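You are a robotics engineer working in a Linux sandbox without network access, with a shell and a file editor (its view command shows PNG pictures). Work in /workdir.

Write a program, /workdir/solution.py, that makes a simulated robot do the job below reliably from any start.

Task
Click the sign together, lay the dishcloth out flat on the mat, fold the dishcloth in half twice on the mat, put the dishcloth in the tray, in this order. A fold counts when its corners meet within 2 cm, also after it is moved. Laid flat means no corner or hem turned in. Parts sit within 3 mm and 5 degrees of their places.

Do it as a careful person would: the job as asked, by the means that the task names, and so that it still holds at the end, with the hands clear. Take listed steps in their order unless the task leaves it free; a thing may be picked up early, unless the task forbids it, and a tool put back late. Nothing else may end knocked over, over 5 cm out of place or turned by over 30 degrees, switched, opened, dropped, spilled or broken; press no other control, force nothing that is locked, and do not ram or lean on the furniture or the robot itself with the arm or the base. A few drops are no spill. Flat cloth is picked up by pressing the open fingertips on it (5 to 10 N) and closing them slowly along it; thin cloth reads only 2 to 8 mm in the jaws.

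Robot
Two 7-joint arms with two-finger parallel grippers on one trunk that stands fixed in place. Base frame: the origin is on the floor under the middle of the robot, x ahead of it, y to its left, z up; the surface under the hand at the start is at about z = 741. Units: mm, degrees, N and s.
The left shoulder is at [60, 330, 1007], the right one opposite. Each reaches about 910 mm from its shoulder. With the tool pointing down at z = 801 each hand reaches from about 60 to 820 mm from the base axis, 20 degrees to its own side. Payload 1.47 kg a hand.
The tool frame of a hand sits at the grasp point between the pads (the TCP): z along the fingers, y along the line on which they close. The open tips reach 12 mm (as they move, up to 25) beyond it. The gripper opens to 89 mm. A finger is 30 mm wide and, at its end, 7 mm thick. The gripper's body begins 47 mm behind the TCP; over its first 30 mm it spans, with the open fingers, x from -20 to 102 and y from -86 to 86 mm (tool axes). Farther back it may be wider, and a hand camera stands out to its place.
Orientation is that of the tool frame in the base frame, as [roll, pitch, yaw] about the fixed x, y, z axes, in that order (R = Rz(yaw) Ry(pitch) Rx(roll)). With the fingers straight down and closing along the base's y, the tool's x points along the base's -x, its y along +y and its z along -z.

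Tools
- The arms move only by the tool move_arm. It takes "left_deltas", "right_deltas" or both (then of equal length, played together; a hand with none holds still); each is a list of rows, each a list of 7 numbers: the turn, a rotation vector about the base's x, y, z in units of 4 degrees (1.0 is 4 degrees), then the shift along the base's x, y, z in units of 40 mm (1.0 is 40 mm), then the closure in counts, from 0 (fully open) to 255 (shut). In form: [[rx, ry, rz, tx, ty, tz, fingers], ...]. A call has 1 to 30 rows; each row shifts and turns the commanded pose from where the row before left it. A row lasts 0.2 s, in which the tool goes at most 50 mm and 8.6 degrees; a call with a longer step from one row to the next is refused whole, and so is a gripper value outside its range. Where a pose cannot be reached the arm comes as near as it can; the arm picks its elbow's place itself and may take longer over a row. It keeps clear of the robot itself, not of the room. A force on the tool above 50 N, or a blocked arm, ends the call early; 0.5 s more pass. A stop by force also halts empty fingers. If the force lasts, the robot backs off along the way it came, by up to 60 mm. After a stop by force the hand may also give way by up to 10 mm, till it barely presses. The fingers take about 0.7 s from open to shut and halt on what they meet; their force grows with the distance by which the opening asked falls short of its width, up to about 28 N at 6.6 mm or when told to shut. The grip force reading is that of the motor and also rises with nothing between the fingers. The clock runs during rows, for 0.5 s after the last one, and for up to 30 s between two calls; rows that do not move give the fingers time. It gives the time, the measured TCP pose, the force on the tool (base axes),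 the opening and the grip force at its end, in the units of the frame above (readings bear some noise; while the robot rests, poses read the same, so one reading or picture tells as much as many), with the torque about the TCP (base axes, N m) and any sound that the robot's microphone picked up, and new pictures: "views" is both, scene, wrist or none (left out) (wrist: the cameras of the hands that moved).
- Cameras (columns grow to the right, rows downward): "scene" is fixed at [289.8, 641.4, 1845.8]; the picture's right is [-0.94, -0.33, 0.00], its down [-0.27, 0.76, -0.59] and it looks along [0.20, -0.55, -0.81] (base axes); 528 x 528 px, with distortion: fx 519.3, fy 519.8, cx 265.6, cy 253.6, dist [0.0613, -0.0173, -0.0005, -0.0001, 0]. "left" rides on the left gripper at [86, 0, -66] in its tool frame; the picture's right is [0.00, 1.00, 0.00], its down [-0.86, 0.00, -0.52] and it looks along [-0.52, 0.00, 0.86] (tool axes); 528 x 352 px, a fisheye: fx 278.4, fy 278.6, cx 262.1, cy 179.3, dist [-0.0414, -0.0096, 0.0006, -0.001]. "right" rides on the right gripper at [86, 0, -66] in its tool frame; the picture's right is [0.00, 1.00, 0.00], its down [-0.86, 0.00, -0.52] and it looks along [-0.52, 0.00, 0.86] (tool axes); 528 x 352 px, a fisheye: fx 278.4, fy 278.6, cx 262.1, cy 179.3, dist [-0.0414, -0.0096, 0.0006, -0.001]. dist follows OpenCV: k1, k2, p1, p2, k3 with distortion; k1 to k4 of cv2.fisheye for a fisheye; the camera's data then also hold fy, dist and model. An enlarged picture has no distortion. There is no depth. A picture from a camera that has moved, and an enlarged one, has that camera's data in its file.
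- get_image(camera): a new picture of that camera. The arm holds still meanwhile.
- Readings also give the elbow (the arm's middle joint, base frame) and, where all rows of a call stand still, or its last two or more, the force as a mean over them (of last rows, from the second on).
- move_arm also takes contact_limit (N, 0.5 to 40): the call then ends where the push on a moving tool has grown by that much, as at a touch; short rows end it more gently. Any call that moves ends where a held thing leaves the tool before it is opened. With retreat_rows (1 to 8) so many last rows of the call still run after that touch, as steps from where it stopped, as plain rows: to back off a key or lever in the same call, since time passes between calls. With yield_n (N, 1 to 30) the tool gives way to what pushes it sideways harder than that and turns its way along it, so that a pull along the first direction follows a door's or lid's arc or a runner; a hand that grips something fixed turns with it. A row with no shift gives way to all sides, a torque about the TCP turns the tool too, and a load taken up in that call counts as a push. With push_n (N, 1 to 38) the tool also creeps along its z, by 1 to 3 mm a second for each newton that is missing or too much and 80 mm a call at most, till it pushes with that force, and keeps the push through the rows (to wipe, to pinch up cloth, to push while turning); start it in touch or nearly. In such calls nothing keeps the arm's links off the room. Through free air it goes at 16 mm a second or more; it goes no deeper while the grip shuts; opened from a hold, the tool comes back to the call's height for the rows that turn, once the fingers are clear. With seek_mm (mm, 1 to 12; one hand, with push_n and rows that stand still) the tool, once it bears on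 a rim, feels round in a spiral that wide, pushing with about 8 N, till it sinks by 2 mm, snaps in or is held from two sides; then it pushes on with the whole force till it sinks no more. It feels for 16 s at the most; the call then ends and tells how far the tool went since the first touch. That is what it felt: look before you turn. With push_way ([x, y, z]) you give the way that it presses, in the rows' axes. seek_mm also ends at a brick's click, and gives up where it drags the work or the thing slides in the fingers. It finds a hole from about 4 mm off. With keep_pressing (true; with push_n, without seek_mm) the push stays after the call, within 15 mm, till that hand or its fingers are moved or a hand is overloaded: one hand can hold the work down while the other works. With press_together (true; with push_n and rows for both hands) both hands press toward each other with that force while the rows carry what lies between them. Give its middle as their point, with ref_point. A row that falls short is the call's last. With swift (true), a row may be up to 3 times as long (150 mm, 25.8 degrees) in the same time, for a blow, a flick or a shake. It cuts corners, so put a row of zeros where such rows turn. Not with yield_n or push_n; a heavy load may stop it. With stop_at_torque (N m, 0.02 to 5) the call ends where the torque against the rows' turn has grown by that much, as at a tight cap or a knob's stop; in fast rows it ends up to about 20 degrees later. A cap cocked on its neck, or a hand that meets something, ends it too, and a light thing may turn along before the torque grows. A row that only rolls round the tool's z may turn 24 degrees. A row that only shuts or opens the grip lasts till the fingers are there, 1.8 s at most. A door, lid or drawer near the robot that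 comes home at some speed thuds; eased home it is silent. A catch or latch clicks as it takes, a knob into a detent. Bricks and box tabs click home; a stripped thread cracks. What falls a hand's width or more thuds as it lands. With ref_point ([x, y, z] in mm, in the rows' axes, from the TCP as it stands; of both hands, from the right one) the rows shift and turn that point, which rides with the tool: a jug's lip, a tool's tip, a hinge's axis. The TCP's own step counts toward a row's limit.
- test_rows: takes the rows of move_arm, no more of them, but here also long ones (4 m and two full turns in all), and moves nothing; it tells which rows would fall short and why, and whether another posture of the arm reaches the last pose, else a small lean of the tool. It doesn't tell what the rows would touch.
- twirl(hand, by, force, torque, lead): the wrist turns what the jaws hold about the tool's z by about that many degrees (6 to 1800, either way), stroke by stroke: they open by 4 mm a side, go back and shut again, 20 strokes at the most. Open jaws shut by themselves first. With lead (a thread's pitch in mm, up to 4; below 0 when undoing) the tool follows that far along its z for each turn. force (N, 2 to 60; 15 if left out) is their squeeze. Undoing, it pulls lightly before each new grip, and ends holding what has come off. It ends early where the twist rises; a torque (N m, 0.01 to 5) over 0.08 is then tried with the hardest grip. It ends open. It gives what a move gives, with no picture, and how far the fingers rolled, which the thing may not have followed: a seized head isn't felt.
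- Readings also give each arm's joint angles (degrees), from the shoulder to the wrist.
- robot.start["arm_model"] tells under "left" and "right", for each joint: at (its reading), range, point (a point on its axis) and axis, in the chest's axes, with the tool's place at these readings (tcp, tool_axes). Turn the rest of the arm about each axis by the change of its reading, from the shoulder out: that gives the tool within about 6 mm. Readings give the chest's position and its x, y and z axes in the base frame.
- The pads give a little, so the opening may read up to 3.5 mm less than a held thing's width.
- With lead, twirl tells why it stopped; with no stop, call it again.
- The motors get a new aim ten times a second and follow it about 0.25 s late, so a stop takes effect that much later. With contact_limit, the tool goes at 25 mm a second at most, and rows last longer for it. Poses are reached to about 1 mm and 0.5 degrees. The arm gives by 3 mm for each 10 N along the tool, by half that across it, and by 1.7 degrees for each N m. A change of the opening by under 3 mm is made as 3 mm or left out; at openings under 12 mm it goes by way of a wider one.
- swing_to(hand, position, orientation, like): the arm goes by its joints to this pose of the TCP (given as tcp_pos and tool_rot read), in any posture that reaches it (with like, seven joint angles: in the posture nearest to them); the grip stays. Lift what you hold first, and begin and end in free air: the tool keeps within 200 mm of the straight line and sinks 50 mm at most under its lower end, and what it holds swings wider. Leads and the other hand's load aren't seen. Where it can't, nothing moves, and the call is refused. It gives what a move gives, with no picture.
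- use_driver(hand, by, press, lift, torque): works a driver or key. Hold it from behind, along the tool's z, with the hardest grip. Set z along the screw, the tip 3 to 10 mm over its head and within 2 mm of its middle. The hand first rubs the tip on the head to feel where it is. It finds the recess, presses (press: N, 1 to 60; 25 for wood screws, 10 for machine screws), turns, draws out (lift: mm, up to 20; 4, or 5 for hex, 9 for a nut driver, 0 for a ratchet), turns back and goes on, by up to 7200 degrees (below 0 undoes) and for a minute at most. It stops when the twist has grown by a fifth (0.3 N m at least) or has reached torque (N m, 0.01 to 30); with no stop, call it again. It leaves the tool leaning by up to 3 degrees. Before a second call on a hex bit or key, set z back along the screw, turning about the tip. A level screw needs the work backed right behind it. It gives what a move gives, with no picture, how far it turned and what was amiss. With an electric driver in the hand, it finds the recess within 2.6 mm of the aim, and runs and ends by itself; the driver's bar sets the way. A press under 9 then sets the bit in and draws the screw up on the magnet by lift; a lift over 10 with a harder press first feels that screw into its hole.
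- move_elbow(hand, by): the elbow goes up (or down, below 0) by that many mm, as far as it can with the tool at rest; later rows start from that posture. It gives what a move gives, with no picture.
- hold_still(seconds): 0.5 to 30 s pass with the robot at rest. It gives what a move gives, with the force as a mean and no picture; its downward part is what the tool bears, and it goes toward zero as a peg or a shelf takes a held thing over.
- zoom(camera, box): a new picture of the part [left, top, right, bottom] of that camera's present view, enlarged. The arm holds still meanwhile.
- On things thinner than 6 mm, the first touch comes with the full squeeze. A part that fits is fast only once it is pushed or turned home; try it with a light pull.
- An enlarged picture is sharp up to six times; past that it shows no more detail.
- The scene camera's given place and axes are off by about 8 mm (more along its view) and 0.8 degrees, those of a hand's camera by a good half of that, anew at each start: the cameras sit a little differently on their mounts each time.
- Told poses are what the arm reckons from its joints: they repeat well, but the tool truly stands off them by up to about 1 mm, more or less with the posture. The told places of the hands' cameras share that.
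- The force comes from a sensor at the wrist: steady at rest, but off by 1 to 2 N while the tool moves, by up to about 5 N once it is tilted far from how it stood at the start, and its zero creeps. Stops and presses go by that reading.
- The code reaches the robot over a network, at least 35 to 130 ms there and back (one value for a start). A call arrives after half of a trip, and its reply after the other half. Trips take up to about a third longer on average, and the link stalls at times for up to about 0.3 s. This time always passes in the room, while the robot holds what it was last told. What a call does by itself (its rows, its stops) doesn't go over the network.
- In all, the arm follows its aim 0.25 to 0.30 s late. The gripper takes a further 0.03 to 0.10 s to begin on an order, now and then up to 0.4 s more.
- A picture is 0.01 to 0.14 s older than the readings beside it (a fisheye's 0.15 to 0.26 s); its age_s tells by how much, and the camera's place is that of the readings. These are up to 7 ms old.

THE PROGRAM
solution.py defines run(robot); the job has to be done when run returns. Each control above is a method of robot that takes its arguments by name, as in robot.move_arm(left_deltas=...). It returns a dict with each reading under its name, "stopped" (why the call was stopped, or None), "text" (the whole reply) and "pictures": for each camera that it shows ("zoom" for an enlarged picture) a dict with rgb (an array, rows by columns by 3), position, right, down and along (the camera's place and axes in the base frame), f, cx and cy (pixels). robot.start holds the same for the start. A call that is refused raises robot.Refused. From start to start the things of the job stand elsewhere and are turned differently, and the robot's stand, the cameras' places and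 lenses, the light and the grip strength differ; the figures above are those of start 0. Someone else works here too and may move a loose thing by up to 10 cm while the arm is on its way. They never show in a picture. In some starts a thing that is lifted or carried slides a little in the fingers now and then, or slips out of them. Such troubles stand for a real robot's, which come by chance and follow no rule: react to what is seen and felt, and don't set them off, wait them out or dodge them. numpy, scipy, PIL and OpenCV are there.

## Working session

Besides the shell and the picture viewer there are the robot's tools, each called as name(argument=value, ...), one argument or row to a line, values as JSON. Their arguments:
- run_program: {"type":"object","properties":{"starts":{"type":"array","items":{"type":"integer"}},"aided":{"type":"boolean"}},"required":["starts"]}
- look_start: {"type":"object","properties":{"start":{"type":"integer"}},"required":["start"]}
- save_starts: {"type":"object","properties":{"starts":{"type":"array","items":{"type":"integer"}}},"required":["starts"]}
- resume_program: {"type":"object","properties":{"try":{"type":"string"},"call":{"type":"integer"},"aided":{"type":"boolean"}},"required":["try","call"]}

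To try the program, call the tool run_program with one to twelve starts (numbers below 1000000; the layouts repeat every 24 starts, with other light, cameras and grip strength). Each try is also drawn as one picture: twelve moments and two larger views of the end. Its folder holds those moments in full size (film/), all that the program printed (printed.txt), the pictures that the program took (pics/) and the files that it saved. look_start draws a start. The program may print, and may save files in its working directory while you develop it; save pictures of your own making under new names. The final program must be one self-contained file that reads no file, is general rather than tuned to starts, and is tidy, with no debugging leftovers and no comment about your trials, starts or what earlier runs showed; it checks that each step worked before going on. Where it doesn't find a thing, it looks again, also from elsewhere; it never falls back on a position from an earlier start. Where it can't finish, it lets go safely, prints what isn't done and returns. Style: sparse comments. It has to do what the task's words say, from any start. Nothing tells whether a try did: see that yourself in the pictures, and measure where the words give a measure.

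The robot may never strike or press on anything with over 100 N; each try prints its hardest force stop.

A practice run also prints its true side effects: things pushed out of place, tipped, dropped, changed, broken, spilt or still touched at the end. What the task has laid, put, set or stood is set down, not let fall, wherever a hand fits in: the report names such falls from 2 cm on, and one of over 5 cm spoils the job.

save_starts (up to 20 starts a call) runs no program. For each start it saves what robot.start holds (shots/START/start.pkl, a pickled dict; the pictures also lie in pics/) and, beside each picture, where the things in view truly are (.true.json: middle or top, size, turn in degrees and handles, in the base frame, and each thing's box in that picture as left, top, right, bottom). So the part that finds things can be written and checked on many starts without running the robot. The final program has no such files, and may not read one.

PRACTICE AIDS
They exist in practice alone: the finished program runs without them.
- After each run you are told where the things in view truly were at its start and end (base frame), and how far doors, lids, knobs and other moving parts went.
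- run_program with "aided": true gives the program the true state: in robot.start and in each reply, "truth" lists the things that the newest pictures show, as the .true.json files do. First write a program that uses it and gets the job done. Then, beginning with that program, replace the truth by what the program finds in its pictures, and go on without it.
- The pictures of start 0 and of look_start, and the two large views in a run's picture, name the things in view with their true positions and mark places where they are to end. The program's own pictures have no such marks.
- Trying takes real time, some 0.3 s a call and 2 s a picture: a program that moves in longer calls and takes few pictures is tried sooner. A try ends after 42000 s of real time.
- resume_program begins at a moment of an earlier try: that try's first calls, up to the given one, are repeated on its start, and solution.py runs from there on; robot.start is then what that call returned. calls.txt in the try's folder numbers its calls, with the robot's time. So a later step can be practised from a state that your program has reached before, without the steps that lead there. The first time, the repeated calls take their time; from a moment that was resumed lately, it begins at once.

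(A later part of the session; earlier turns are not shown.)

```bash
cd /workdir; cat src/a_core.py
```

```text
"""Click the price sign together, then lay out, fold twice and put away the dishcloth."""
import collections
import contextlib
import functools
import itertools
import re

import cv2
import numpy as np
from scipy.optimize import least_squares
from scipy.spatial.transform import Rotation

X, Y, Z = np.eye(3)
TABLE = 740.0
MAT = 741.0


class Failed(Exception):
    """A step did not work."""


class Hopeless(Exception):
    """Trying again will not help."""


# ---------------------------------------------------------------- geometry

def unit(v):
    v = np.asarray(v, float)
    return v / np.linalg.norm(v, axis=-1, keepdims=True)


def norm(v):
    return np.linalg.norm(v, axis=-1)


def sin(deg):
    return np.sin(np.radians(deg))


def cos(deg):
    return np.cos(np.radians(deg))


def wrap(deg, period=360):
    return (deg + period / 2) % period - period / 2


def heading(deg):
    return np.array([cos(deg), sin(deg), 0.0])


def bearing(v):
    return np.degrees(np.arctan2(v[1], v[0]))


def at(p, z):
    return np.array([p[0], p[1], z], float)


def turn(axis, deg):
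    return Rotation.from_rotvec(unit(axis) * np.radians(deg)).as_matrix()


def turn_between(R0, R1):
    return Rotation.from_matrix(R1 @ R0.T).as_rotvec(degrees=True)


def tool(azimuth, tilt=0.0, roll=0.0):
    """Fingers down, camera side toward the azimuth; a positive tilt points them to that side."""
    return turn(Z, azimuth) @ turn(Y, -tilt) @ turn(X, roll) @ np.diag([1.0, -1.0, -1.0])


def tip(width):
    """How far the fingertips reach beyond the TCP at this opening."""
    return 12 + 13 * np.sqrt(max(0.0, 1 - (width / 89) ** 2))


def ramp(n):
    return np.arange(1, n + 1) / n


def polyline(points, step):
    points = np.array(points, float)
    s = np.r_[0, np.cumsum(norm(np.diff(points, axis=0)))]
    marks = ramp(int(np.ceil(s[-1] / step))) * s[-1]
    return np.stack([np.interp(marks, s, column) for column in points.T], 1)


class Box:
    def __init__(self, centre, R, size):
        self.centre, self.R, self.half = np.array(centre, float), R, np.array(size, float) / 2

    def lattice(self):
        return block(*np.outer(self.half, np.linspace(-1, 1, 7))) @ self.R.T + self.centre

    def distance(self, points):
        d = np.abs((points - self.centre) @ self.R) - self.half
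        return norm(np.maximum(d, 0)) + np.minimum(d.max(-1), 0)

    def hides(self, origin, points, margin):
        start, ways = (origin - self.centre) @ self.R, (points - origin) @ self.R + 1e-9
        a, b = (-self.half - margin - start) / ways, (self.half + margin - start) / ways
        enter, leave = np.minimum(a, b).max(-1), np.maximum(a, b).min(-1)
        return (enter < leave) & (enter < 1) & (enter > 0)


def boxed(pieces, p, R):
    return [Box(p + R @ (piece.min(0) + piece.max(0)) / 2, R, np.ptp(piece, axis=0)) for piece in pieces]


def balls_in(low, high, radius):
    """Spheres (x, y, z, r) that line the inside of a box."""
    low, high = np.array(low) + radius, np.array(high) - radius
    axes = [np.linspace(a, b, 1 + int(np.ceil(abs(b - a) / (1.6 * radius) - 1e-6))) for a, b in zip(low, high)]
    return np.array([(*p, radius) for p in itertools.product(*axes)])


@functools.lru_cache(None)
def hand_shape(width):
    w, t = width / 2, tip(width)
    linkage = [(x, w + y, t - z, 10) for x in (-4, 4) for y, z in ((10, 46), (22, 55), (34, 64), (42 - w / 5, 68 + w / 4))]
    finger = np.vstack([balls_in((-15, w, t - 14), (15, w + 7, t), 3.5),
                        balls_in((-15, w, t - 44), (15, w + 14, t - 13), 7), linkage])
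    body = np.vstack([balls_in((-24, -51, -75), (24, 51, -46), 12),
                      balls_in((-36, -52, -175), (36, 52, -70), 26),
                      balls_in((-54, -18, -122), (-30, 18, -80), 12),
                      balls_in((76, -20, -102), (110, 20, -60), 14),
                      [(45, 0, -115, 12), (65, 0, -103, 12), (0, 0, -200, 44), (0, 0, -245, 48)]])
    return np.vstack([finger, finger * [1, -1, 1, 1], body])


# ---------------------------------------------------------------- kinematics

class Chain:
    """Batched kinematics of one arm, from the model that the robot tells."""

    def __init__(self, start, side):
        model = start["arm_model"][side]
        origin, axes = np.array(start["chest position"]), np.array(start["chest axes"])
        self.zero, self.limits = np.array(model["at"]), np.array(model["range"])
        self.points = np.array(model["point"]) @ axes + origin
        self.axes = unit(np.array(model["axis"]) @ axes)
        self.tcp = np.array(model["tcp"]) @ axes + origin
        self.frame = Rotation.from_matrix((np.array(model["tool_axes"]) @ axes).T).as_matrix()
        self.skew = np.array([np.cross(np.eye(3), a) for a in self.axes])
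        self.shoulder = self.points[0]

    def forward(self, q):
        d = np.radians(q - self.zero)[..., None, None]
        turns = np.eye(3) + np.sin(d) * self.skew + (1 - np.cos(d)) * (self.skew @ self.skew)
        R, t = np.tile(np.eye(3), (len(q), 1, 1)), np.zeros((len(q), 3))
        points, axes = np.empty((2, len(q), 7, 3))
        for i in range(7):
            points[:, i], axes[:, i] = R @ self.points[i] + t, R @ self.axes[i]
            R = R @ turns[:, i]
            t = points[:, i] - R @ self.points[i]
        return R @ self.tcp + t, R @ self.frame, points, axes

    def linearise(self, q, p, R):
        p0, R0, points, axes = self.forward(q)
        error = np.c_[p - p0, 200 * Rotation.from_matrix(R @ R0.swapaxes(1, 2)).as_rotvec()]
        return error, np.concatenate([np.cross(axes, p0[:, None] - points), 200 * axes], 2)

    def solve(self, p, R, q, relax=30):
        """Joint angles and a strain figure (above 10: out of reach) for each pose, starting from q."""
        weight = np.array([0, 0, 60, 0, 20, 0, 3.0])
        for i in range(relax + 12):
            error, Jt = self.linearise(q, p, R)
            error *= np.minimum(1, 120 / (norm(error) + 1e-9))[:, None]
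            pull = weight * (i < relax)
            step = np.linalg.solve(Jt @ Jt.swapaxes(1, 2) + np.diag(pull + 40),
                                   Jt @ error[..., None] - (pull * np.radians(q))[..., None])[..., 0]
            q = np.clip(q + np.clip(np.degrees(step), -20, 20), self.limits[:, 0] + 3, self.limits[:, 1] - 3)
        error, Jt = self.linearise(q, p, R)
        margin = np.minimum(q - self.limits[:, 0], self.limits[:, 1] - q)
        agility = np.linalg.svd(Jt, compute_uv=False)[:, -1]
        strain = ((q[:, 2] / 50) ** 2 + (q[:, 4] / 70) ** 2 + (q[:, 6] / 170) ** 2
                  + (np.maximum(0, 25 - margin) ** 2).sum(1) / 80
                  + (np.maximum(0, 50 - q[:, 3]) / 9) ** 2 + (np.maximum(0, 50 - agility) / 18) ** 2)
        return q, strain + np.where(norm(error) > 1, 100 + norm(error), 0)

    def postures(self, p, R):
        """The most relaxed posture, elbow up, for each pose."""
        p, R = np.reshape(p, (-1, 3)), np.reshape(R, (-1, 3, 3))
        out = p - 240 * R[:, :, 2] - self.shoulder
        base = np.degrees(np.arctan2(out[:, 1], out[:, 0])) * self.axes[0, 2].round()
        seeds = np.array([(0, 10, 0, 105, q5, q6, q7) for q5, q6 in ((0, 60), (0, -40), (50, 40), (-50, 40))
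                          for q7 in (-110, 0, 110)], float)
        q = np.tile(seeds, (len(p), 1))
        q[:, 0] = np.repeat(base, len(seeds))
        q, strain = self.solve(np.repeat(p, len(seeds), 0), np.repeat(R, len(seeds), 0), q)
        best = strain.reshape(len(p), -1).argmin(1) + np.arange(len(p)) * len(seeds)
        return q[best], strain[best]

    def links(self, q):
        """Spheres along the upper arm and the cranked forearm."""
        points, axes = self.forward(q)[2:]
        shoulder, elbow, wrist = points[:, 1], points[:, 3], points[:, 4]
        crank = wrist - axes[:, 4] * ((wrist - elbow) * axes[:, 4]).sum(1, keepdims=True) * 0.7
        balls = [np.c_[a + (b - a) * t, np.full(len(q), radius)] for a, b, radius, count
                 in ((shoulder, elbow, 66.0, 4), (elbow, crank, 58.0, 2), (crank, wrist, 52.0, 4)) for t in ramp(count)]
        return np.stack(balls, 1)


# ---------------------------------------------------------------- motion

class Rig:
    """The robot with its latest readings and what is known to stand around it."""

    def __init__(self, robot):
        self.robot, self.reading, self.settled, self.rows_played = robot, robot.start, False, 0
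        self.fixtures, self.parts = {"unseen": [Box((950, 0, TABLE + 130), np.eye(3), (460, 1400, 260))]}, []
        self.mat, self.low, self.high, self.doubted, self.dropped = None, None, None, [], False
        self.left, self.right = self.hands = Hand(self, "left"), Hand(self, "right")

    def call(self, control, **arguments):
        try:
            reply = getattr(self.robot, control)(**arguments)
        except self.robot.Refused as why:
            raise Failed(f"{control} was refused: {why}") from None
        if "left_tcp_pos" in reply:
            self.reading, self.settled = reply, control == "hold_still"
        return reply

    def all(self, kind):
        return [part for part in self.parts if type(part) is kind]

    def settle(self):
        """Pictures lag behind the readings, so they only count once the arms have come to rest."""
        if not self.settled:
            self.call("hold_still", seconds=0.8)

    def play(self, tracks, **options):
        """Runs (position, orientation, opening) rows for each hand; None keeps a value. Returns why it stopped."""
        for first in range(0, len(next(iter(tracks.values()))), 30):
            before = {hand: (hand.aim_p, hand.aim_R) for hand in tracks}
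            rows = {hand.side + "_deltas": [hand.row(*pose) for pose in track[first:first + 30]]
                    for hand, track in tracks.items()}
            try:
                stopped = self.call("move_arm", views="none", **rows, **options)["stopped"]
            except Failed:
                for hand, aim in before.items():
                    hand.aim_p, hand.aim_R = aim
                raise
            self.rows_played = first + next((int(n) for n in re.findall(r"in row (\d+)", stopped or "")), 30)
            for hand in tracks:
                if stopped or "push_n" in options:
                    hand.aim_p = hand.p
                if stopped and norm(turn_between(hand.R, hand.aim_R)) > 1.5:
                    hand.aim_R = hand.R
            if stopped:
                return stopped
        return None

    def clearance(self, balls, ignore=(), floor=True):
        """Least gap between each set of spheres and the room."""
        gap = balls[..., 2] - TABLE if floor else np.full(balls.shape[:-1], 999.0)
        loose = [part.boxes() for part in self.parts if part not in ignore and not part.holder]
        for box in itertools.chain(*self.fixtures.values(), *loose):
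            gap = np.minimum(gap, box.distance(balls[..., :3]))
        return (gap - balls[..., 3]).min(-1)


class Hand:
    def __init__(self, rig, side):
        self.rig, self.side = rig, side
        self.sign = 1 if side == "left" else -1
        self.chain = Chain(rig.robot.start, side)
        self.aim_p, self.aim_R = self.p, self.R
        self.opening = 0.0 if self.read("finger_force") > 10 else float(self.width)
        self.held, self.squeezed = None, 0.0
        self.eye = Eye(self)

    def read(self, name):
        return np.array(self.rig.reading[f"{self.side}_{name}"], float)

    p = property(lambda self: self.read("tcp_pos"))
    R = property(lambda self: Rotation.from_euler("xyz", self.read("tool_rot"), degrees=True).as_matrix())
    q = property(lambda self: self.read("joint angles"))
    width = property(lambda self: self.read("gripper_width"))
    force = property(lambda self: self.read("ft_force"))
    torque = property(lambda self: self.read("wrist_torque"))
    other = property(lambda self: self.rig.right if self.sign > 0 else self.rig.left)

    def outward(self, p):
        return bearing(p - self.chain.shoulder)

    def row(self, p, R, opening):
        p = self.aim_p if p is None else np.array(p, float)
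        R = self.aim_R if R is None else R
        self.opening = self.opening if opening is None else float(opening)
        row = [*turn_between(self.aim_R, R) / 4, *(p - self.aim_p) / 40, np.clip(255 * (1 - self.opening / 89), 0, 255)]
        self.aim_p, self.aim_R = p, R
        return [float(v) for v in row]

    def play(self, track, **options):
        return self.rig.play({self: track}, **options)

    def line(self, p=None, R=None, opening=None, step=25.0, rows=None):
        p = self.aim_p if p is None else np.array(p, float)
        spin = np.zeros(3) if R is None else turn_between(self.aim_R, R)
        rows = rows or int(max(1, np.ceil(norm(p - self.aim_p) / step), np.ceil(norm(spin) / 6)))
        return [(self.aim_p + (p - self.aim_p) * t,
                 Rotation.from_rotvec(spin * t, degrees=True).as_matrix() @ self.aim_R, opening) for t in ramp(rows)]

    def move(self, p=None, R=None, opening=None, step=25.0, rest=0):
        """A straight move through free air, which has to arrive."""
        p, R = self.aim_p if p is None else p, self.aim_R if R is None else R
        for _ in range(2):
            stopped = self.play(self.line(p, R, opening, step) + [(None, None, None)] * rest)
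            if stopped:
                break
            if norm(self.p - p) < 3 and norm(turn_between(self.R, R)) < 2:
                return
            self.aim_p, self.aim_R = self.p, self.R
        raise Failed(f"the {self.side} hand did not arrive: {stopped or 'out of reach'}")

    def grip(self, opening):
        if opening != self.opening:
            self.play([(None, None, opening)] + [(None, None, None)] * (2 if opening == 0 else 0))

    def shape(self, p, R, opening):
        balls = np.vstack([hand_shape(round(float(opening))), *([self.held.balls()] if self.held else [])])
        centres = np.einsum("nij,kj->nki", np.reshape(R, (-1, 3, 3)), balls[:, :3]) + np.reshape(p, (-1, 1, 3))
        return np.concatenate([centres, np.broadcast_to(balls[:, 3:], (*centres.shape[:2], 1))], 2)

    def body(self, q, opening):
        p, R = self.chain.forward(q)[:2]
        return np.concatenate([self.shape(p, R, opening), self.chain.links(q)], 1)

    def room(self, q, opening, ignore=(), alone=False):
        """Least gap to the room and, unless that is going to make way, to the other arm in each posture."""
        mine = self.body(q, opening)
        if alone:
            return self.rig.clearance(mine, ignore)
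        theirs = self.other.body(self.other.q[None], self.other.width)[0]
        large, theirs = mine[:, mine[0, :, 3] > 10], theirs[theirs[:, 3] > 10]
        apart = norm(large[:, :, None, :3] - theirs[:, :3]) - large[:, :, None, 3] - theirs[:, 3]
        return np.minimum(self.rig.clearance(mine, ignore), apart.min((1, 2)) - 30)

    def route(self, goal):
        """Postures from here to the goal that keep clear, raising the arm where needed."""
        start, best = self.q, None
        ends = self.room(np.array([start, goal]), self.width).min()
        for lift, fold in ((0, 0), (12, 0), (20, 15), (32, 20), (45, 35)):
            up = np.array([0, -lift, 0, fold, 0, 0, 0.0])
            via = [start, goal] if lift == 0 else [start, *np.clip([start + up, goal + up], *(self.chain.limits + [6, -6]).T), goal]
            gap = self.room(polyline(via, 4), self.width).min()
            if best is None or gap > best[0]:
                best = gap, via
            if gap > min(30, ends - 2):
                break
        if best[0] < min(6, ends - 2):
            raise Failed(f"no clear way for the {self.side} arm")
        return best[1]

    def swing(self, q):
        """Goes to a posture along the joints' straight line, in parts that the robot takes as given."""
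        start = self.q
        p = self.chain.forward(start + (q - start) * np.linspace(0, 1, 13)[:, None])[0]
        bulge = norm(p - np.linspace(p[0], p[-1], 13)).max()
        if bulge > 120 or p[:, 2].min() < min(p[0, 2], p[-1, 2]) - 30:
            self.swing((start + q) / 2)
            return self.swing(q)
        p, R = (v[0] for v in self.chain.forward(q[None])[:2])
        try:
            stopped = self.rig.call("swing_to", hand=self.side, position=p.tolist(), like=q.tolist(),
                                    orientation=Rotation.from_matrix(R).as_euler("xyz", degrees=True).tolist())["stopped"]
        except Failed:
            if np.abs(q - start).max() < 25:
                raise
            self.swing((start + q) / 2)
            return self.swing(q)
        self.aim_p, self.aim_R = (self.p, self.R) if stopped else (p, R)
        if stopped:
            raise Failed(f"the {self.side} arm was stopped: {stopped}")

    def go(self, p, R, q=None):
        if q is None:
            (q,), (strain,) = self.chain.postures(p, R)
            if strain > 100:
                raise Failed(f"the {self.side} arm cannot reach {np.round(p)}")
        if np.abs(q - self.q).max() < 12 and self.room(polyline([self.q, q + 1e-3], 3), self.width).min() > 10:
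            return self.move(p, R)
        for posture in self.route(q)[1:]:
            self.swing(posture)

    def home_in(self, p, R):
        """Corrects for the play in the joints."""
        self.move(p, R, step=10, rest=2)
        if norm(self.p - p) > 0.4:
            self.move(self.aim_p + p - self.p, rest=2)

    def park(self):
        p = np.array([330, self.sign * 600, 1010.0])
        if norm(self.p - p) > 20:
            self.go(p, tool(self.outward(p)))
```

```bash
cd /workdir; cat src/h_cloth.py src/i_fold.py
```

```text
# ---------------------------------------------------------------- seeing the cloth

OPEN, HALF, QUARTER = (400, 282), (282, 200), (141, 200)
YAWS = range(-44, 48, 4)
CORNERS = np.array([(-1, -1), (1, -1), (1, 1), (-1, 1)])


class Cloth:
    """The cloth's outline as a rectangle of the given size; x runs along it, to the left or away from the robot."""

    def __init__(self, chart, size):
        fabric, ground = chart.layer("cloth", MAT + 1), sum(chart.layer(shade, MAT + 1) for shade in ("mat", "table", "tray"))
        ground = np.minimum(ground, 1)
        mask = largest(grown(grown(grown(fabric > 0.5, 3), -8), 5))
        self.size, self.area = np.array(size, float), mask.sum() * CELL ** 2
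        self.match, self.p, self.yaw = chart.slab(np.float32(mask) - ground, size, range(-44, 136, 4) if size == OPEN else YAWS)
        fall = np.dstack(np.gradient(cv2.GaussianBlur(np.float32(mask), (0, 0), 1.5)))
        rim = mask & ~grown(mask, -CELL) & grown(ground > 0.5, 8)
        self.rim = (chart.grid[rim] - unit(fall[rim] + 1e-9) * CELL / 2 - self.p[:2]) @ self.R[:2, :2]
        self.corners = np.array([self.point(self.corner(signs)) for signs in CORNERS])

    R = property(lambda self: turn(Z, self.yaw))

    @property
    def warp(self):
        """How far the worst corner lies from that of a true rectangle."""
        ideal, seen = (CORNERS * self.size / 2) @ (1, 1j), (self.corners - self.corners.mean(0)) @ (1, 1j, 0)
        return np.abs(seen - ideal * np.exp(1j * np.angle(np.vdot(ideal, seen)))).max()

    def is_neat(self, match=0.88):
        return self.match > match and 0.9 < self.area / self.size.prod() < 1.15

    def point(self, local):
        return at(self.p + self.R[:, :2] @ local, MAT)

    def edge(self, axis, sign, place, reach=40):
        """Where the outline crosses this axis on this side, at a place along the other axis."""
        across, along = self.rim[:, axis], self.rim[:, 1 - axis]
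        near = ((np.abs(across - sign * self.size[axis] / 2) < 25) & (np.abs(along - place) < reach)
                & (np.abs(along) < self.size[1 - axis] / 2 - 14))
        if near.sum() < 8:
            return sign * self.size[axis] / 2
        return least_squares(lambda v: v[0] + v[1] * (along[near] - place) - across[near],
                             (np.median(across[near]), 0), loss="soft_l1").x[0]

    def span(self, place, side):
        """How far the outline reaches to this side, at a place along it."""
        near = (np.abs(self.rim[:, 0] - place) < 15) & (self.rim[:, 1] * side > 40)
        return np.median(self.rim[near, 1]) if near.any() else side * self.size[1] / 2

    def corner(self, signs):
        return np.array([self.edge(axis, signs[axis], signs[1 - axis] * self.size[1 - axis] / 2, 90) for axis in (0, 1)])


def look_down(hand, place):
    """A list with a wide picture of this place from above; it is empty if the hand cannot get there."""
    spots = hand.eye.vantages(place, (0, hand.outward(place)), (31, 40, 50), (400,), 12)
    hand.grip(89)
    for spot in sorted(spots, key=lambda spot: spot[3] + 10 * spot[1][2, 2] + 4 * abs(spot[1][1, 0]))[:2]:
        with contextlib.suppress(Failed):
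            hand.go(*spot[:3])
            return [hand.eye.wide()]
    return []


def bare_chart(rig, views, leftmost=np.inf):
    if not views:
        raise Failed("no camera can be brought over the cloth")
    chart = Chart(views, rig.low - 12, np.minimum(rig.high, (np.inf, leftmost)))
    mask_known(rig, chart)
    return chart


def see_cloth(rig, centre, size):
    """Measures the cloth in a picture by each hand."""
    views = []
    for hand in rig.hands:
        hand.other.park()
        views += look_down(hand, centre + Y * hand.sign * size[0] / 5)
    return Cloth(bare_chart(rig, views), size)


# ---------------------------------------------------------------- laying the cloth out

Stance = collections.namedtuple("Stance", "cost hand track posture bodies")


def stances(hand, tracks, opening, drawbacks=0, marks=7):
    """Those tracks of poses that the arm can follow, the easiest first."""
    marks = np.linspace(0, len(tracks[0]) - 1, marks).astype(int)
    p, R = (np.array([[track[i][k] for track in tracks] for i in marks]) for k in (0, 1))
    first, worst = hand.chain.postures(p[0] + Z * 60, R[0])
    q, bodies = first, []
    for pose in zip(p, R):
        q, strain = hand.chain.solve(*pose, q, relax=6)
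        worst = np.maximum(worst, strain)
        bodies.append(hand.body(q, opening))
    bodies = np.stack(bodies, 1)
    gap = hand.rig.clearance(bodies, floor=False).min(1)
    cost = worst + np.maximum(0, 25 - gap) / 3 + drawbacks
    return [Stance(cost[i], hand, tracks[i], first[i], bodies[i]) for i in cost.argsort() if worst[i] < 15 and gap[i] > 4]


def easiest(choices):
    if not choices:
        raise Failed("the hand cannot reach the cloth")
    return choices[0]


def best_pair(lefts, rights, apart=45):
    """The easiest two stances in which the arms keep apart."""
    for pair in sorted(itertools.product(lefts, rights), key=lambda pair: pair[0].cost + pair[1].cost)[:1500]:
        a, b = (stance.bodies[:, stance.bodies[0, :, 3] > 10] for stance in pair)
        if (norm(a[:, :, None, :3] - b[:, None, :, :3]) - a[:, :, None, 3] - b[:, None, :, 3]).min() > apart:
            return pair
    raise Failed("the hands cannot reach the cloth")


def together(hands, tracks, **options):
    """Plays the tracks to their ends; cloth that merely brushes past open fingers is no reason to stop."""
    rig = hands[0].rig
    while tracks[0]:
        stopped = rig.play(dict(zip(hands, tracks)), **options)
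        if stopped and ("left the tool" not in stopped or all(track[0][2] is None and hand.opening == 0
                                                              for hand, track in zip(hands, tracks))):
            raise Failed(stopped)
        tracks = [track[rig.rows_played:] for track in tracks]


def approach(chosen, opening):
    """Brings the hands to just above the beginnings of their tracks."""
    hands = [stance.hand for stance in chosen]
    order = sorted(chosen, key=lambda stance: stance.hand.sign * stance.track[0][0][1])
    order[0].hand.other.park()
    for stance in order:
        stance.hand.grip(opening)
        stance.hand.go(stance.track[0][0] + Z * 60, stance.track[0][1], stance.posture)
    together(hands, [[(stance.track[0][0] + Z * z, None, None) for z in (40, 22, 10, 5, 5)] for stance in chosen])
    return hands


def rise(hands):
    together(hands, [[(hand.aim_p + Z * z, None, None) for z in (8, 20, 40, 65, 90)] for hand in hands])


def pressings(hand, way, places):
    """Stances for pressing on one of these places of the cloth (along, across, drawback) as it goes its way."""
    tracks, drawbacks = [], []
    for (along, across, drawback), spin, tilt in itertools.product(places, range(0, 360, 45), (0, 22)):
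        tips = [at(pose, MAT) + turn(Z, pose[2]) @ (along, across, 0) for pose in way]
        tools = [tool(pose[2] + spin, tilt) for pose in way]
        if min(p[0] for p in tips) > hand.rig.low[0] + 36:
            tracks.append([(p - R[:, 2] * tip(45) + Z * 15 * sin(tilt), R) for p, R in zip(tips, tools)])
            drawbacks.append(drawback + tilt / 3)
    return stances(hand, tracks, 45, np.array(drawbacks)) if tracks else []


def slide(chosen):
    """Draws the cloth along under the fingertips."""
    hands = approach(chosen, 45)
    press = dict(push_n=6, push_way=[0, 0, -1])
    together(hands, [[(None, None, None)] * 5 for _ in hands], **press)
    together(hands, [[(at(p, stance.hand.aim_p[2]), R, None) for p, R in stance.track] for stance in chosen], **press)
    rise(hands)


def uncover(rig):
    """Draws the cloth back from the parts, as far as it can hang over the table's edge without sliding off."""
    cloth = see_cloth(rig, rig.mat[0] + Y * 350, OPEN)
    report(rig, cloth, 'cover')
    far = (cloth.corners[1] + cloth.corners[2]) / 2
    pull = min(85, far[0] - rig.low[0] - 250)
    if pull > 20 and abs(cloth.yaw) < 40:
        way = np.linspace(at(cloth.p, cloth.yaw), at(cloth.p - X * pull, cloth.yaw), 8)
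        choices = []
        for hand in rig.hands:
            sides = hand.sign * np.array([105, 75, 45])
            alongs = (rig.low[0] + 42 + pull - cloth.p[0] + sides * sin(cloth.yaw)) / cos(cloth.yaw)
            choices.append(pressings(hand, way, list(zip(alongs, sides, (0, 2, 5)))))
        slide(best_pair(*choices))


def way_round(cloth, centre, yaw):
    """Poses (x, y, yaw) that swing the cloth round its far corner, which first draws back from what stands behind."""
    corner = np.array([200, -141, 0])
    start, end = cloth.p + cloth.R @ corner, centre + turn(Z, yaw) @ corner
    way = []
    for t in np.linspace(0, 1, 2 + int((7 * abs(yaw - cloth.yaw) + norm(end - start)) / 18)):
        shares = (min(1, 2.5 * t), t * t, 0) if start[0] > end[0] else (min(1, 2.5 * t), t, 0)
        now = cloth.yaw + (yaw - cloth.yaw) * t
        way.append(at(start + (end - start) * shares - turn(Z, now) @ corner, now))
    return way


def swing_round(rig, cloth, centre, yaw):
    way = way_round(cloth, centre, yaw)
    pair = best_pair(pressings(rig.left, way, [(160, -105, 0), (125, -105, 3), (160, -60, 3)]),
                     pressings(rig.right, way, [(along, -105, along / 15 + 11) for along in range(-155, 30, 20)]))
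    dbg('slide', [(float(s.cost.round(1)), fmt((s.track[0][0] - cloth.p) @ cloth.R)) for s in pair])
    slide(pair)


def square_up(rig, cloth, centre, yaw):
    """Draws the two corners of one long edge to their places, which pulls the rest straight."""
    R = turn(Z, yaw)
    misses = CORNERS * OPEN / 2 - ((cloth.corners - centre) @ R)[:, :2]
    pair = max(((1, 0), (2, 3)), key=lambda pair: sum(norm(misses[i]) + misses[i, 1] * CORNERS[i, 1] for i in pair))
    choices = []
    for hand, i in zip(rig.hands, pair):
        begin = cloth.corners[i] - R[:, :2] @ (CORNERS[i] * 36)
        end = begin + R[:, :2] @ (misses[i] + CORNERS[i] * (2, 0))
        choices.append(pressings(hand, np.linspace(at(begin, yaw), at(end, yaw), 8), [(0, 0, 0)]))
    dbg('square', pair, fmt(misses))
    slide(best_pair(*choices))


def lay_out(rig, place):
    centre, yaw = rig.mat
    hem = centre + np.linspace((-141, -200, 10), (141, -200, 10), 9)
    goal = centre + Y * np.clip(35 - rig.fixtures["tray"][0].distance(hem).min(), 0, 14)
    for _ in range(6):
        cloth = see_cloth(rig, place, OPEN)
        report(rig, cloth, 'open')
        on_mat = (np.abs((cloth.corners - centre) @ turn(Z, yaw))[:, :2] < (160, 226)).all()
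        if on_mat and cloth.warp < 7:
            return cloth
        if norm(cloth.p - goal) > 45 or abs(cloth.yaw - yaw - 90) > 12:
            swing_round(rig, cloth, goal, yaw + 90)
        else:
            square_up(rig, cloth, goal, yaw + 90)
        place = centre
    raise Hopeless("the cloth could not be laid out on the mat")


# ---------------------------------------------------------------- folding

def ease(n):
    return (1 - cos(180 * ramp(n))) / 2


def fold_track(p, R, middle, goal, way, hang, twist=0.0):
    """Lifts the cloth till it hangs, turns it about its middle and lays it down, dragging the hem at first so that it trails."""
    lay = polyline([(-hang - 100, hang), (-hang - 80, hang - 10), (60 - hang, hang - 50), (-3, 11)], 16)
    lay = np.vstack([lay, (0, 7)])
    top = goal - way * (hang + 100)
    moves = [(middle + Z * hang * t, 0) for t in (0, *ramp(hang // 12))]
    moves += [(middle + (top - middle) * t + Z * hang, twist * t) for t in (*ease(14), 1, 1, 1)]
    moves += [(goal + way * d + Z * z, twist) for d, z in lay]
    return [(centre + turn(Z, angle) @ (p - middle), turn(Z, angle) @ R) for centre, angle in moves]


def pinch(hands, least, opening):
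    closing = [(None, None, opening)] * 5 + [(None, None, opening * (1 - t)) for t in ramp(8)] + [(None, None, 0)] * 2
    together(hands, [closing] * len(hands), push_n=CFG['pp'], push_way=[0, 0, -1])
    dbg2('pinch', [float(hand.width) for hand in hands])
    if min(hand.width for hand in hands) < least:
        together(hands, [[(hand.aim_p + Z * 6, None, w) for w in (20, 40, 50, 50)] for hand in hands])
        rise(hands)
        raise Failed("the cloth was not pinched")


def fold(rig, pair, way, least, opening, hang, first=None):
    """Pinches the two ends of a middle line, lifts the cloth till it hangs double and lays it down this way."""
    hands = approach(pair, opening)
    if first and CFG['pull']:
        back = unit(at(first.p - first.other.p, 0))
        pinch([first], 0, opening)
        together([first], [first.line(first.aim_p + Z * CFG['pz'], step=4) + first.line(first.aim_p + Z * CFG['pz'] + back * CFG['pull'], step=4)[1:] + [(None, None, None)]])
        if CFG['pics'] > 1: dzoom(first.other, first.other.p - Z * 25, 90)
        pinch([first.other], least, opening)
    else:
        pinch(hands, least, opening)
    pair = [s._replace(track=[(p + unit(at(s.hand.p - s.hand.other.p, 0)) * CFG['taut' if first else 'taut1'] / 2 * min(1, i / 6), R) for i, (p, R) in enumerate(s.track)]) for s in pair]
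    n = hang // 12 + 1
    together(hands, [[(p, R, None) for p, R in stance.track[1:n]] + [(None, None, None)] * 3 for stance in pair]); hung(rig, 'up', unit(at(hands[0].p - hands[1].p, 0)))
    trace(rig, 'hang', way, first)
    for a, b, tag in ((n, n + 17, 'top'), (n + 17, n + 28, 'mid'), (n + 28, 999, 'end')):
        together(hands, [[(p, R, None) for p, R in stance.track[a:b]] for stance in pair]); trace(rig, tag, way, first)
    together(hands, [[(hand.aim_p + way * w / 2, None, w) for w in (10, 20, 30, 40, 50, 50)] for hand in hands])
    rise(hands); trace(rig, 'free', way, first)


def fold_across(rig, cloth):
    """Leaves the lower layer a little proud, for the second fold to take hold of."""
    c = CFG
    ends = (cloth.corners[0] + cloth.corners[1]) / 2, (cloth.corners[2] + cloth.corners[3]) / 2
    middle, line = (ends[0] + ends[1]) / 2, unit(ends[0] - ends[1])
    way = np.cross(line, Z)
    grips = [end - line * sign * c['in1'] - way * c['off'] + Z * tip(50) for end, sign in zip(ends, (1, -1))]
    best = []
    for reach, far in itertools.product((100, 70, 140, 180, 215), (0, 1)):
        goal = middle + way * ((rig.mat[0] - middle) @ way + reach)
        with contextlib.suppress(Failed):
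            best.append(best_pair(*(stances(hand, [fold_track(grips[far != i], tool(bearing(line) + spin + c['psi']), middle, goal, way, 210)
                                                   for spin in (0, 180)], 50, abs(reach - 100) / 60, 16) for i, hand in enumerate(rig.hands)), 2))
    if not best:
        raise Failed("the hands cannot reach the cloth")
    pair = min(best, key=lambda pair: pair[0].cost + pair[1].cost)
    dbg2('pairs', [(round(p[0].cost, 1), round(p[1].cost, 1)) for p in best])
    fold(rig, pair, way, 1.2, 50, 210)
    together(rig.hands, [hand.line(hand.aim_p + Y * hand.sign * 110 + Z * 60, rows=6) for hand in rig.hands])
    return at((pair[0].track[-1][0] + pair[1].track[-1][0]) / 2, MAT) - way * 100


def fold_again(rig, half):
    """One hand takes the crease, the other the lower layer's margin, which carries the upper layer with it."""
    c = CFG
    along = ((half.corners.mean(0) - half.p) @ half.R)[0] + c['hy']
    middle, way = half.point((along, 0)), half.R[:, 0]
    goal = middle + way * ((rig.mat[0] - middle) @ way + c['fx'])
    choices = []
    for hand, lean, inset, skew in ((rig.left, c['ln'], c['inn'], 0), (rig.right, c['lf'], c['inf'], c['sk'])):
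        tracks = []
        for spin in (0, 180):
            R = tool(bearing(half.R[:, 1] * hand.sign) + c['psi2'], -lean)
            p = half.point((along + skew, half.edge(1, hand.sign, along) - hand.sign * inset)) - R @ (15, 0, tip(c['o2']))
            tracks.append(fold_track(p, R @ turn(Z, spin), middle, goal, way, 151))
        choices.append(stances(hand, tracks, c['o2'], marks=12))
    fold(rig, best_pair(*choices, c['apart']), way, c['least2'], c['o2'], 151, rig.right)
    return goal - way * 70


def square_stack(rig, cloth, ahead, floor, hands):
    """Pushes the upper half, which fans out over the crease side, back onto the lower one."""
    c = CFG
    end, side = -np.sign(ahead @ cloth.R[:, 0]), np.sign(np.cross(Z, ahead) @ cloth.R[:, 1])
    along, outward = end * (100 - c['fd']), cloth.R[:, 1] * side
    crease, hem = cloth.span(along, side), cloth.span(along, -side)
    half = 15 if c['fo'] else 7
    begin = at(cloth.point((along, crease + side * (half + 8))), floor + c['fz'] + tip(c['fo']))
    stroke = abs(crease - hem) + 8 - c['fw']
    dbg('width %.0f stroke %.0f' % (abs(crease - hem), stroke))
    tracks = [[(begin - outward * stroke * t, tool(bearing(outward) + spin + (0 if c['fo'] else 90))) for t in (0, *ramp(12))] for spin in (0, 180)]
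    stance = easiest(sorted((s for hand in hands for s in stances(hand, tracks, c['fo'])), key=lambda s: s.cost))
    (hand,) = approach([stance], c['fo'])
    hand.home_in(*stance.track[0])
    shift = hand.aim_p - stance.track[0][0]
    together([hand], [[(p + shift, R, None) for p, R in stance.track] + [(None, None, None)] * 2])
    dbg2('fence', hand.force, hand.p); hung(rig, 'pushed', outward)
    if CFG['pics'] > 1: dzoom(hand, hand.p - Z * 25, 160)
    together([hand], [hand.line(hand.aim_p + outward * 10, step=5)])
    rise([hand])


def scoop_place(cloth, end, bite):
    """Where the tool starts to scoop the middle of this end of the cloth."""
    side = cloth.edge(1, -1, end * (cloth.size[0] / 2 - 35)) + cloth.size[1] / 2 - 2 + CFG['so'] * end
    return cloth.point((cloth.edge(0, end, side, 25) - end * (bite / 2 - 4), side)) + Z * (tip(bite + 8) + 2)


def scoop(stance, outward, bite, thickness, least):
    """Takes all layers at an edge: one finger holds them down while the other, bearing on the mat, sweeps them up."""
    hand, opening, (p, R), axis = stance.hand, bite + 8, stance.track[0], np.cross(outward, Z)
    roll = np.degrees(thickness / (opening + 7))
    approach([stance], opening)
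    hand.play(hand.line(R=turn(axis, -roll) @ R) + [(None, None, None)] * 3)
    idle, unloaded = hand.torque, hand.force
    push = CFG['push']; aim = (CFG['share'] - 0.5) * (opening + 7)
    for _ in range(5):
        together([hand], [[(None, turn(axis, -roll) @ R, None)] * 6], push_n=push)
        load = hand.force - unloaded
        lever = (1000 * (hand.torque - idle) @ axis - tip(opening) * load @ outward) / max(load[2], 3)
        dbg2('lever %.1f aim %.1f roll %.2f' % (lever, aim, roll), hand.p, load, hand.width)
        if abs(lever - aim) < 4:
            break
        roll += (aim - lever) * push / 320
    start = hand.aim_p
    sweep = [(start - outward * opening / 2 * t, turn(axis, -roll - CFG['droll'] * t) @ R, opening * (1 - t)) for t in ramp(CFG['sweep'])]
    together([hand], [sweep + [(None, None, 0)] * 6], push_n=push)
    w, low = float(hand.width), hand.aim_p
    together([hand], [hand.line(low + Z * 30 - outward * 3, R, step=8) + [(None, None, None)] * 2])
    dbg('scoop', w, float(hand.width)); CFG['read'] = w, float(hand.width); CFG['C'] = corners_true(hand.rig, True)
    if hand.width < least:
        together([hand], [hand.line(low + Z * 10, step=8) + [(low + Z * 10 + outward * w / 2, None, w) for w in range(14, 85, 14)]])
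        rise([hand])
        raise Failed("not all layers of the cloth were taken")


def see_tray(rig):
    """Places the tray afresh and returns a chart of it."""
    rig.left.park()
    tray = rig.fixtures["tray"][0]
    views = [view for d in (-70, 70) for view in look_down(rig.right, at(tray.centre, TABLE) + tray.R[:, 0] * d)]
    if not views:
        raise Failed("no camera can be brought over the tray")
    find_tray(rig, Chart(views))
    centre = rig.fixtures["tray"][0].centre
    return Chart(views, centre - (210, 130, 0), centre + (210, 130, 0))


@contextlib.contextmanager
def hollow_tray(rig):
    """Lets the tray count by its sloping walls alone."""
    tray = rig.fixtures["tray"][0]
    rig.fixtures["tray"] = [Box(tray.centre + tray.R[:, axis] * sign * (tray.half[axis] - inset), tray.R @ turn((Y, -X)[axis], sign * lean),
                                np.where(np.arange(3) == axis, 6, (*(2 * tray.half[:2]), 64 / cos(lean))))
                            for axis, inset, lean in ((0, 33, 45), (1, 22, 32)) for sign in (1, -1)]
    try:
        yield tray
    finally:
        rig.fixtures["tray"] = [tray]


def ways_into(tray, p, outward, hang):
    """Tracks that lift the cloth by its end, carry it and lay it down along the tray, the tool leaning ahead of it."""
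    lay = polyline([(-150, hang + 75), (-125, hang + 5), (-76, hang - 30), (CFG['tx'], 22)], 14)
    for way, spin, lean in itertools.product((-1, 1), (90, -90), (45, 36)):
        ahead, R = tray.R[:, 0] * way, tool(bearing(outward) + spin)
        axis, twist = np.cross(Z, ahead), wrap(bearing(ahead) - bearing(outward))
        leaning = turn(axis, lean) @ turn(Z, twist) @ R
        laying = [(at(tray.centre, 744) + ahead * d + Z * z - leaning[:, 2] * tip(0), leaning) for d, z in lay]
        top = p + Z * (hang + 45) - outward * 40
        lifting = [(p + (top - p) * t, R) for t in ramp(12)]
        carrying = [(top + (laying[0][0] - top) * t + Z * 30 * sin(180 * t), turn(axis, lean * t) @ turn(Z, twist * t) @ R)
                    for t in ease(38)]
        parted = laying[-1][0] + turn(axis, lean) @ -ahead * 14
        leaving = [(parted + ahead * 70 * t + Z * 36 * max(0, t - 0.4), leaning) for t in ramp(8)]
        yield [(p, R), *lifting, *carrying, *laying, *leaving], (45 - lean) / 3 + way


def put_away(rig, quarter, bite):
    """Scoops up the cloth by its open end and lays it into the tray, where that end unrolls over the lower finger."""
    hand, outward = rig.right, turn(Z, CFG['sy']) @ quarter.R[:, 0] * CFG['end']
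    p = scoop_place(quarter, CFG['end'], bite)
    with hollow_tray(rig) as tray:
        tracks, drawbacks = zip(*ways_into(tray, p - outward * (bite / 2 + 7) + Z * 30, outward, quarter.size[0] + 15 - bite))
        stance = easiest(stances(hand, [[(p, track[0][1]), *track] for track in tracks], 34, np.array(drawbacks), 24))
    dbg2('way', stance.cost.round(1), stance.track[-1][1][:, 2])
    scoop(stance, outward, bite, 4.0, CFG['least'])
    rows = [(p, R, None) for p, R in stance.track[2:]]
    together([hand], [rows[:12] + [(None, None, None)] * 2]); hung(rig, 'lift', hand.R[:, 0])
    together([hand], [rows[12:50] + [(None, None, None)] * 2]); hung(rig, 'hang', hand.R[:, 0])
    together([hand], [rows[50:-8]])
    dbg2('laid', float(hand.width))
    up = hand.aim_R[:, 1] * np.sign(hand.aim_R[2, 1])
    together([hand], [[(hand.aim_p + up * (w - 6) / 2, None, w) for w in (14, 22, 34, 34)] + rows[-8:]])
    rise([hand])
    hand.move(at(tray.centre, 960), tool(bearing(hand.aim_R[:, 0] + hand.aim_R[:, 2] * 1e-6)))
    return unit(at(-stance.track[-1][1][:, 2], 0))
```

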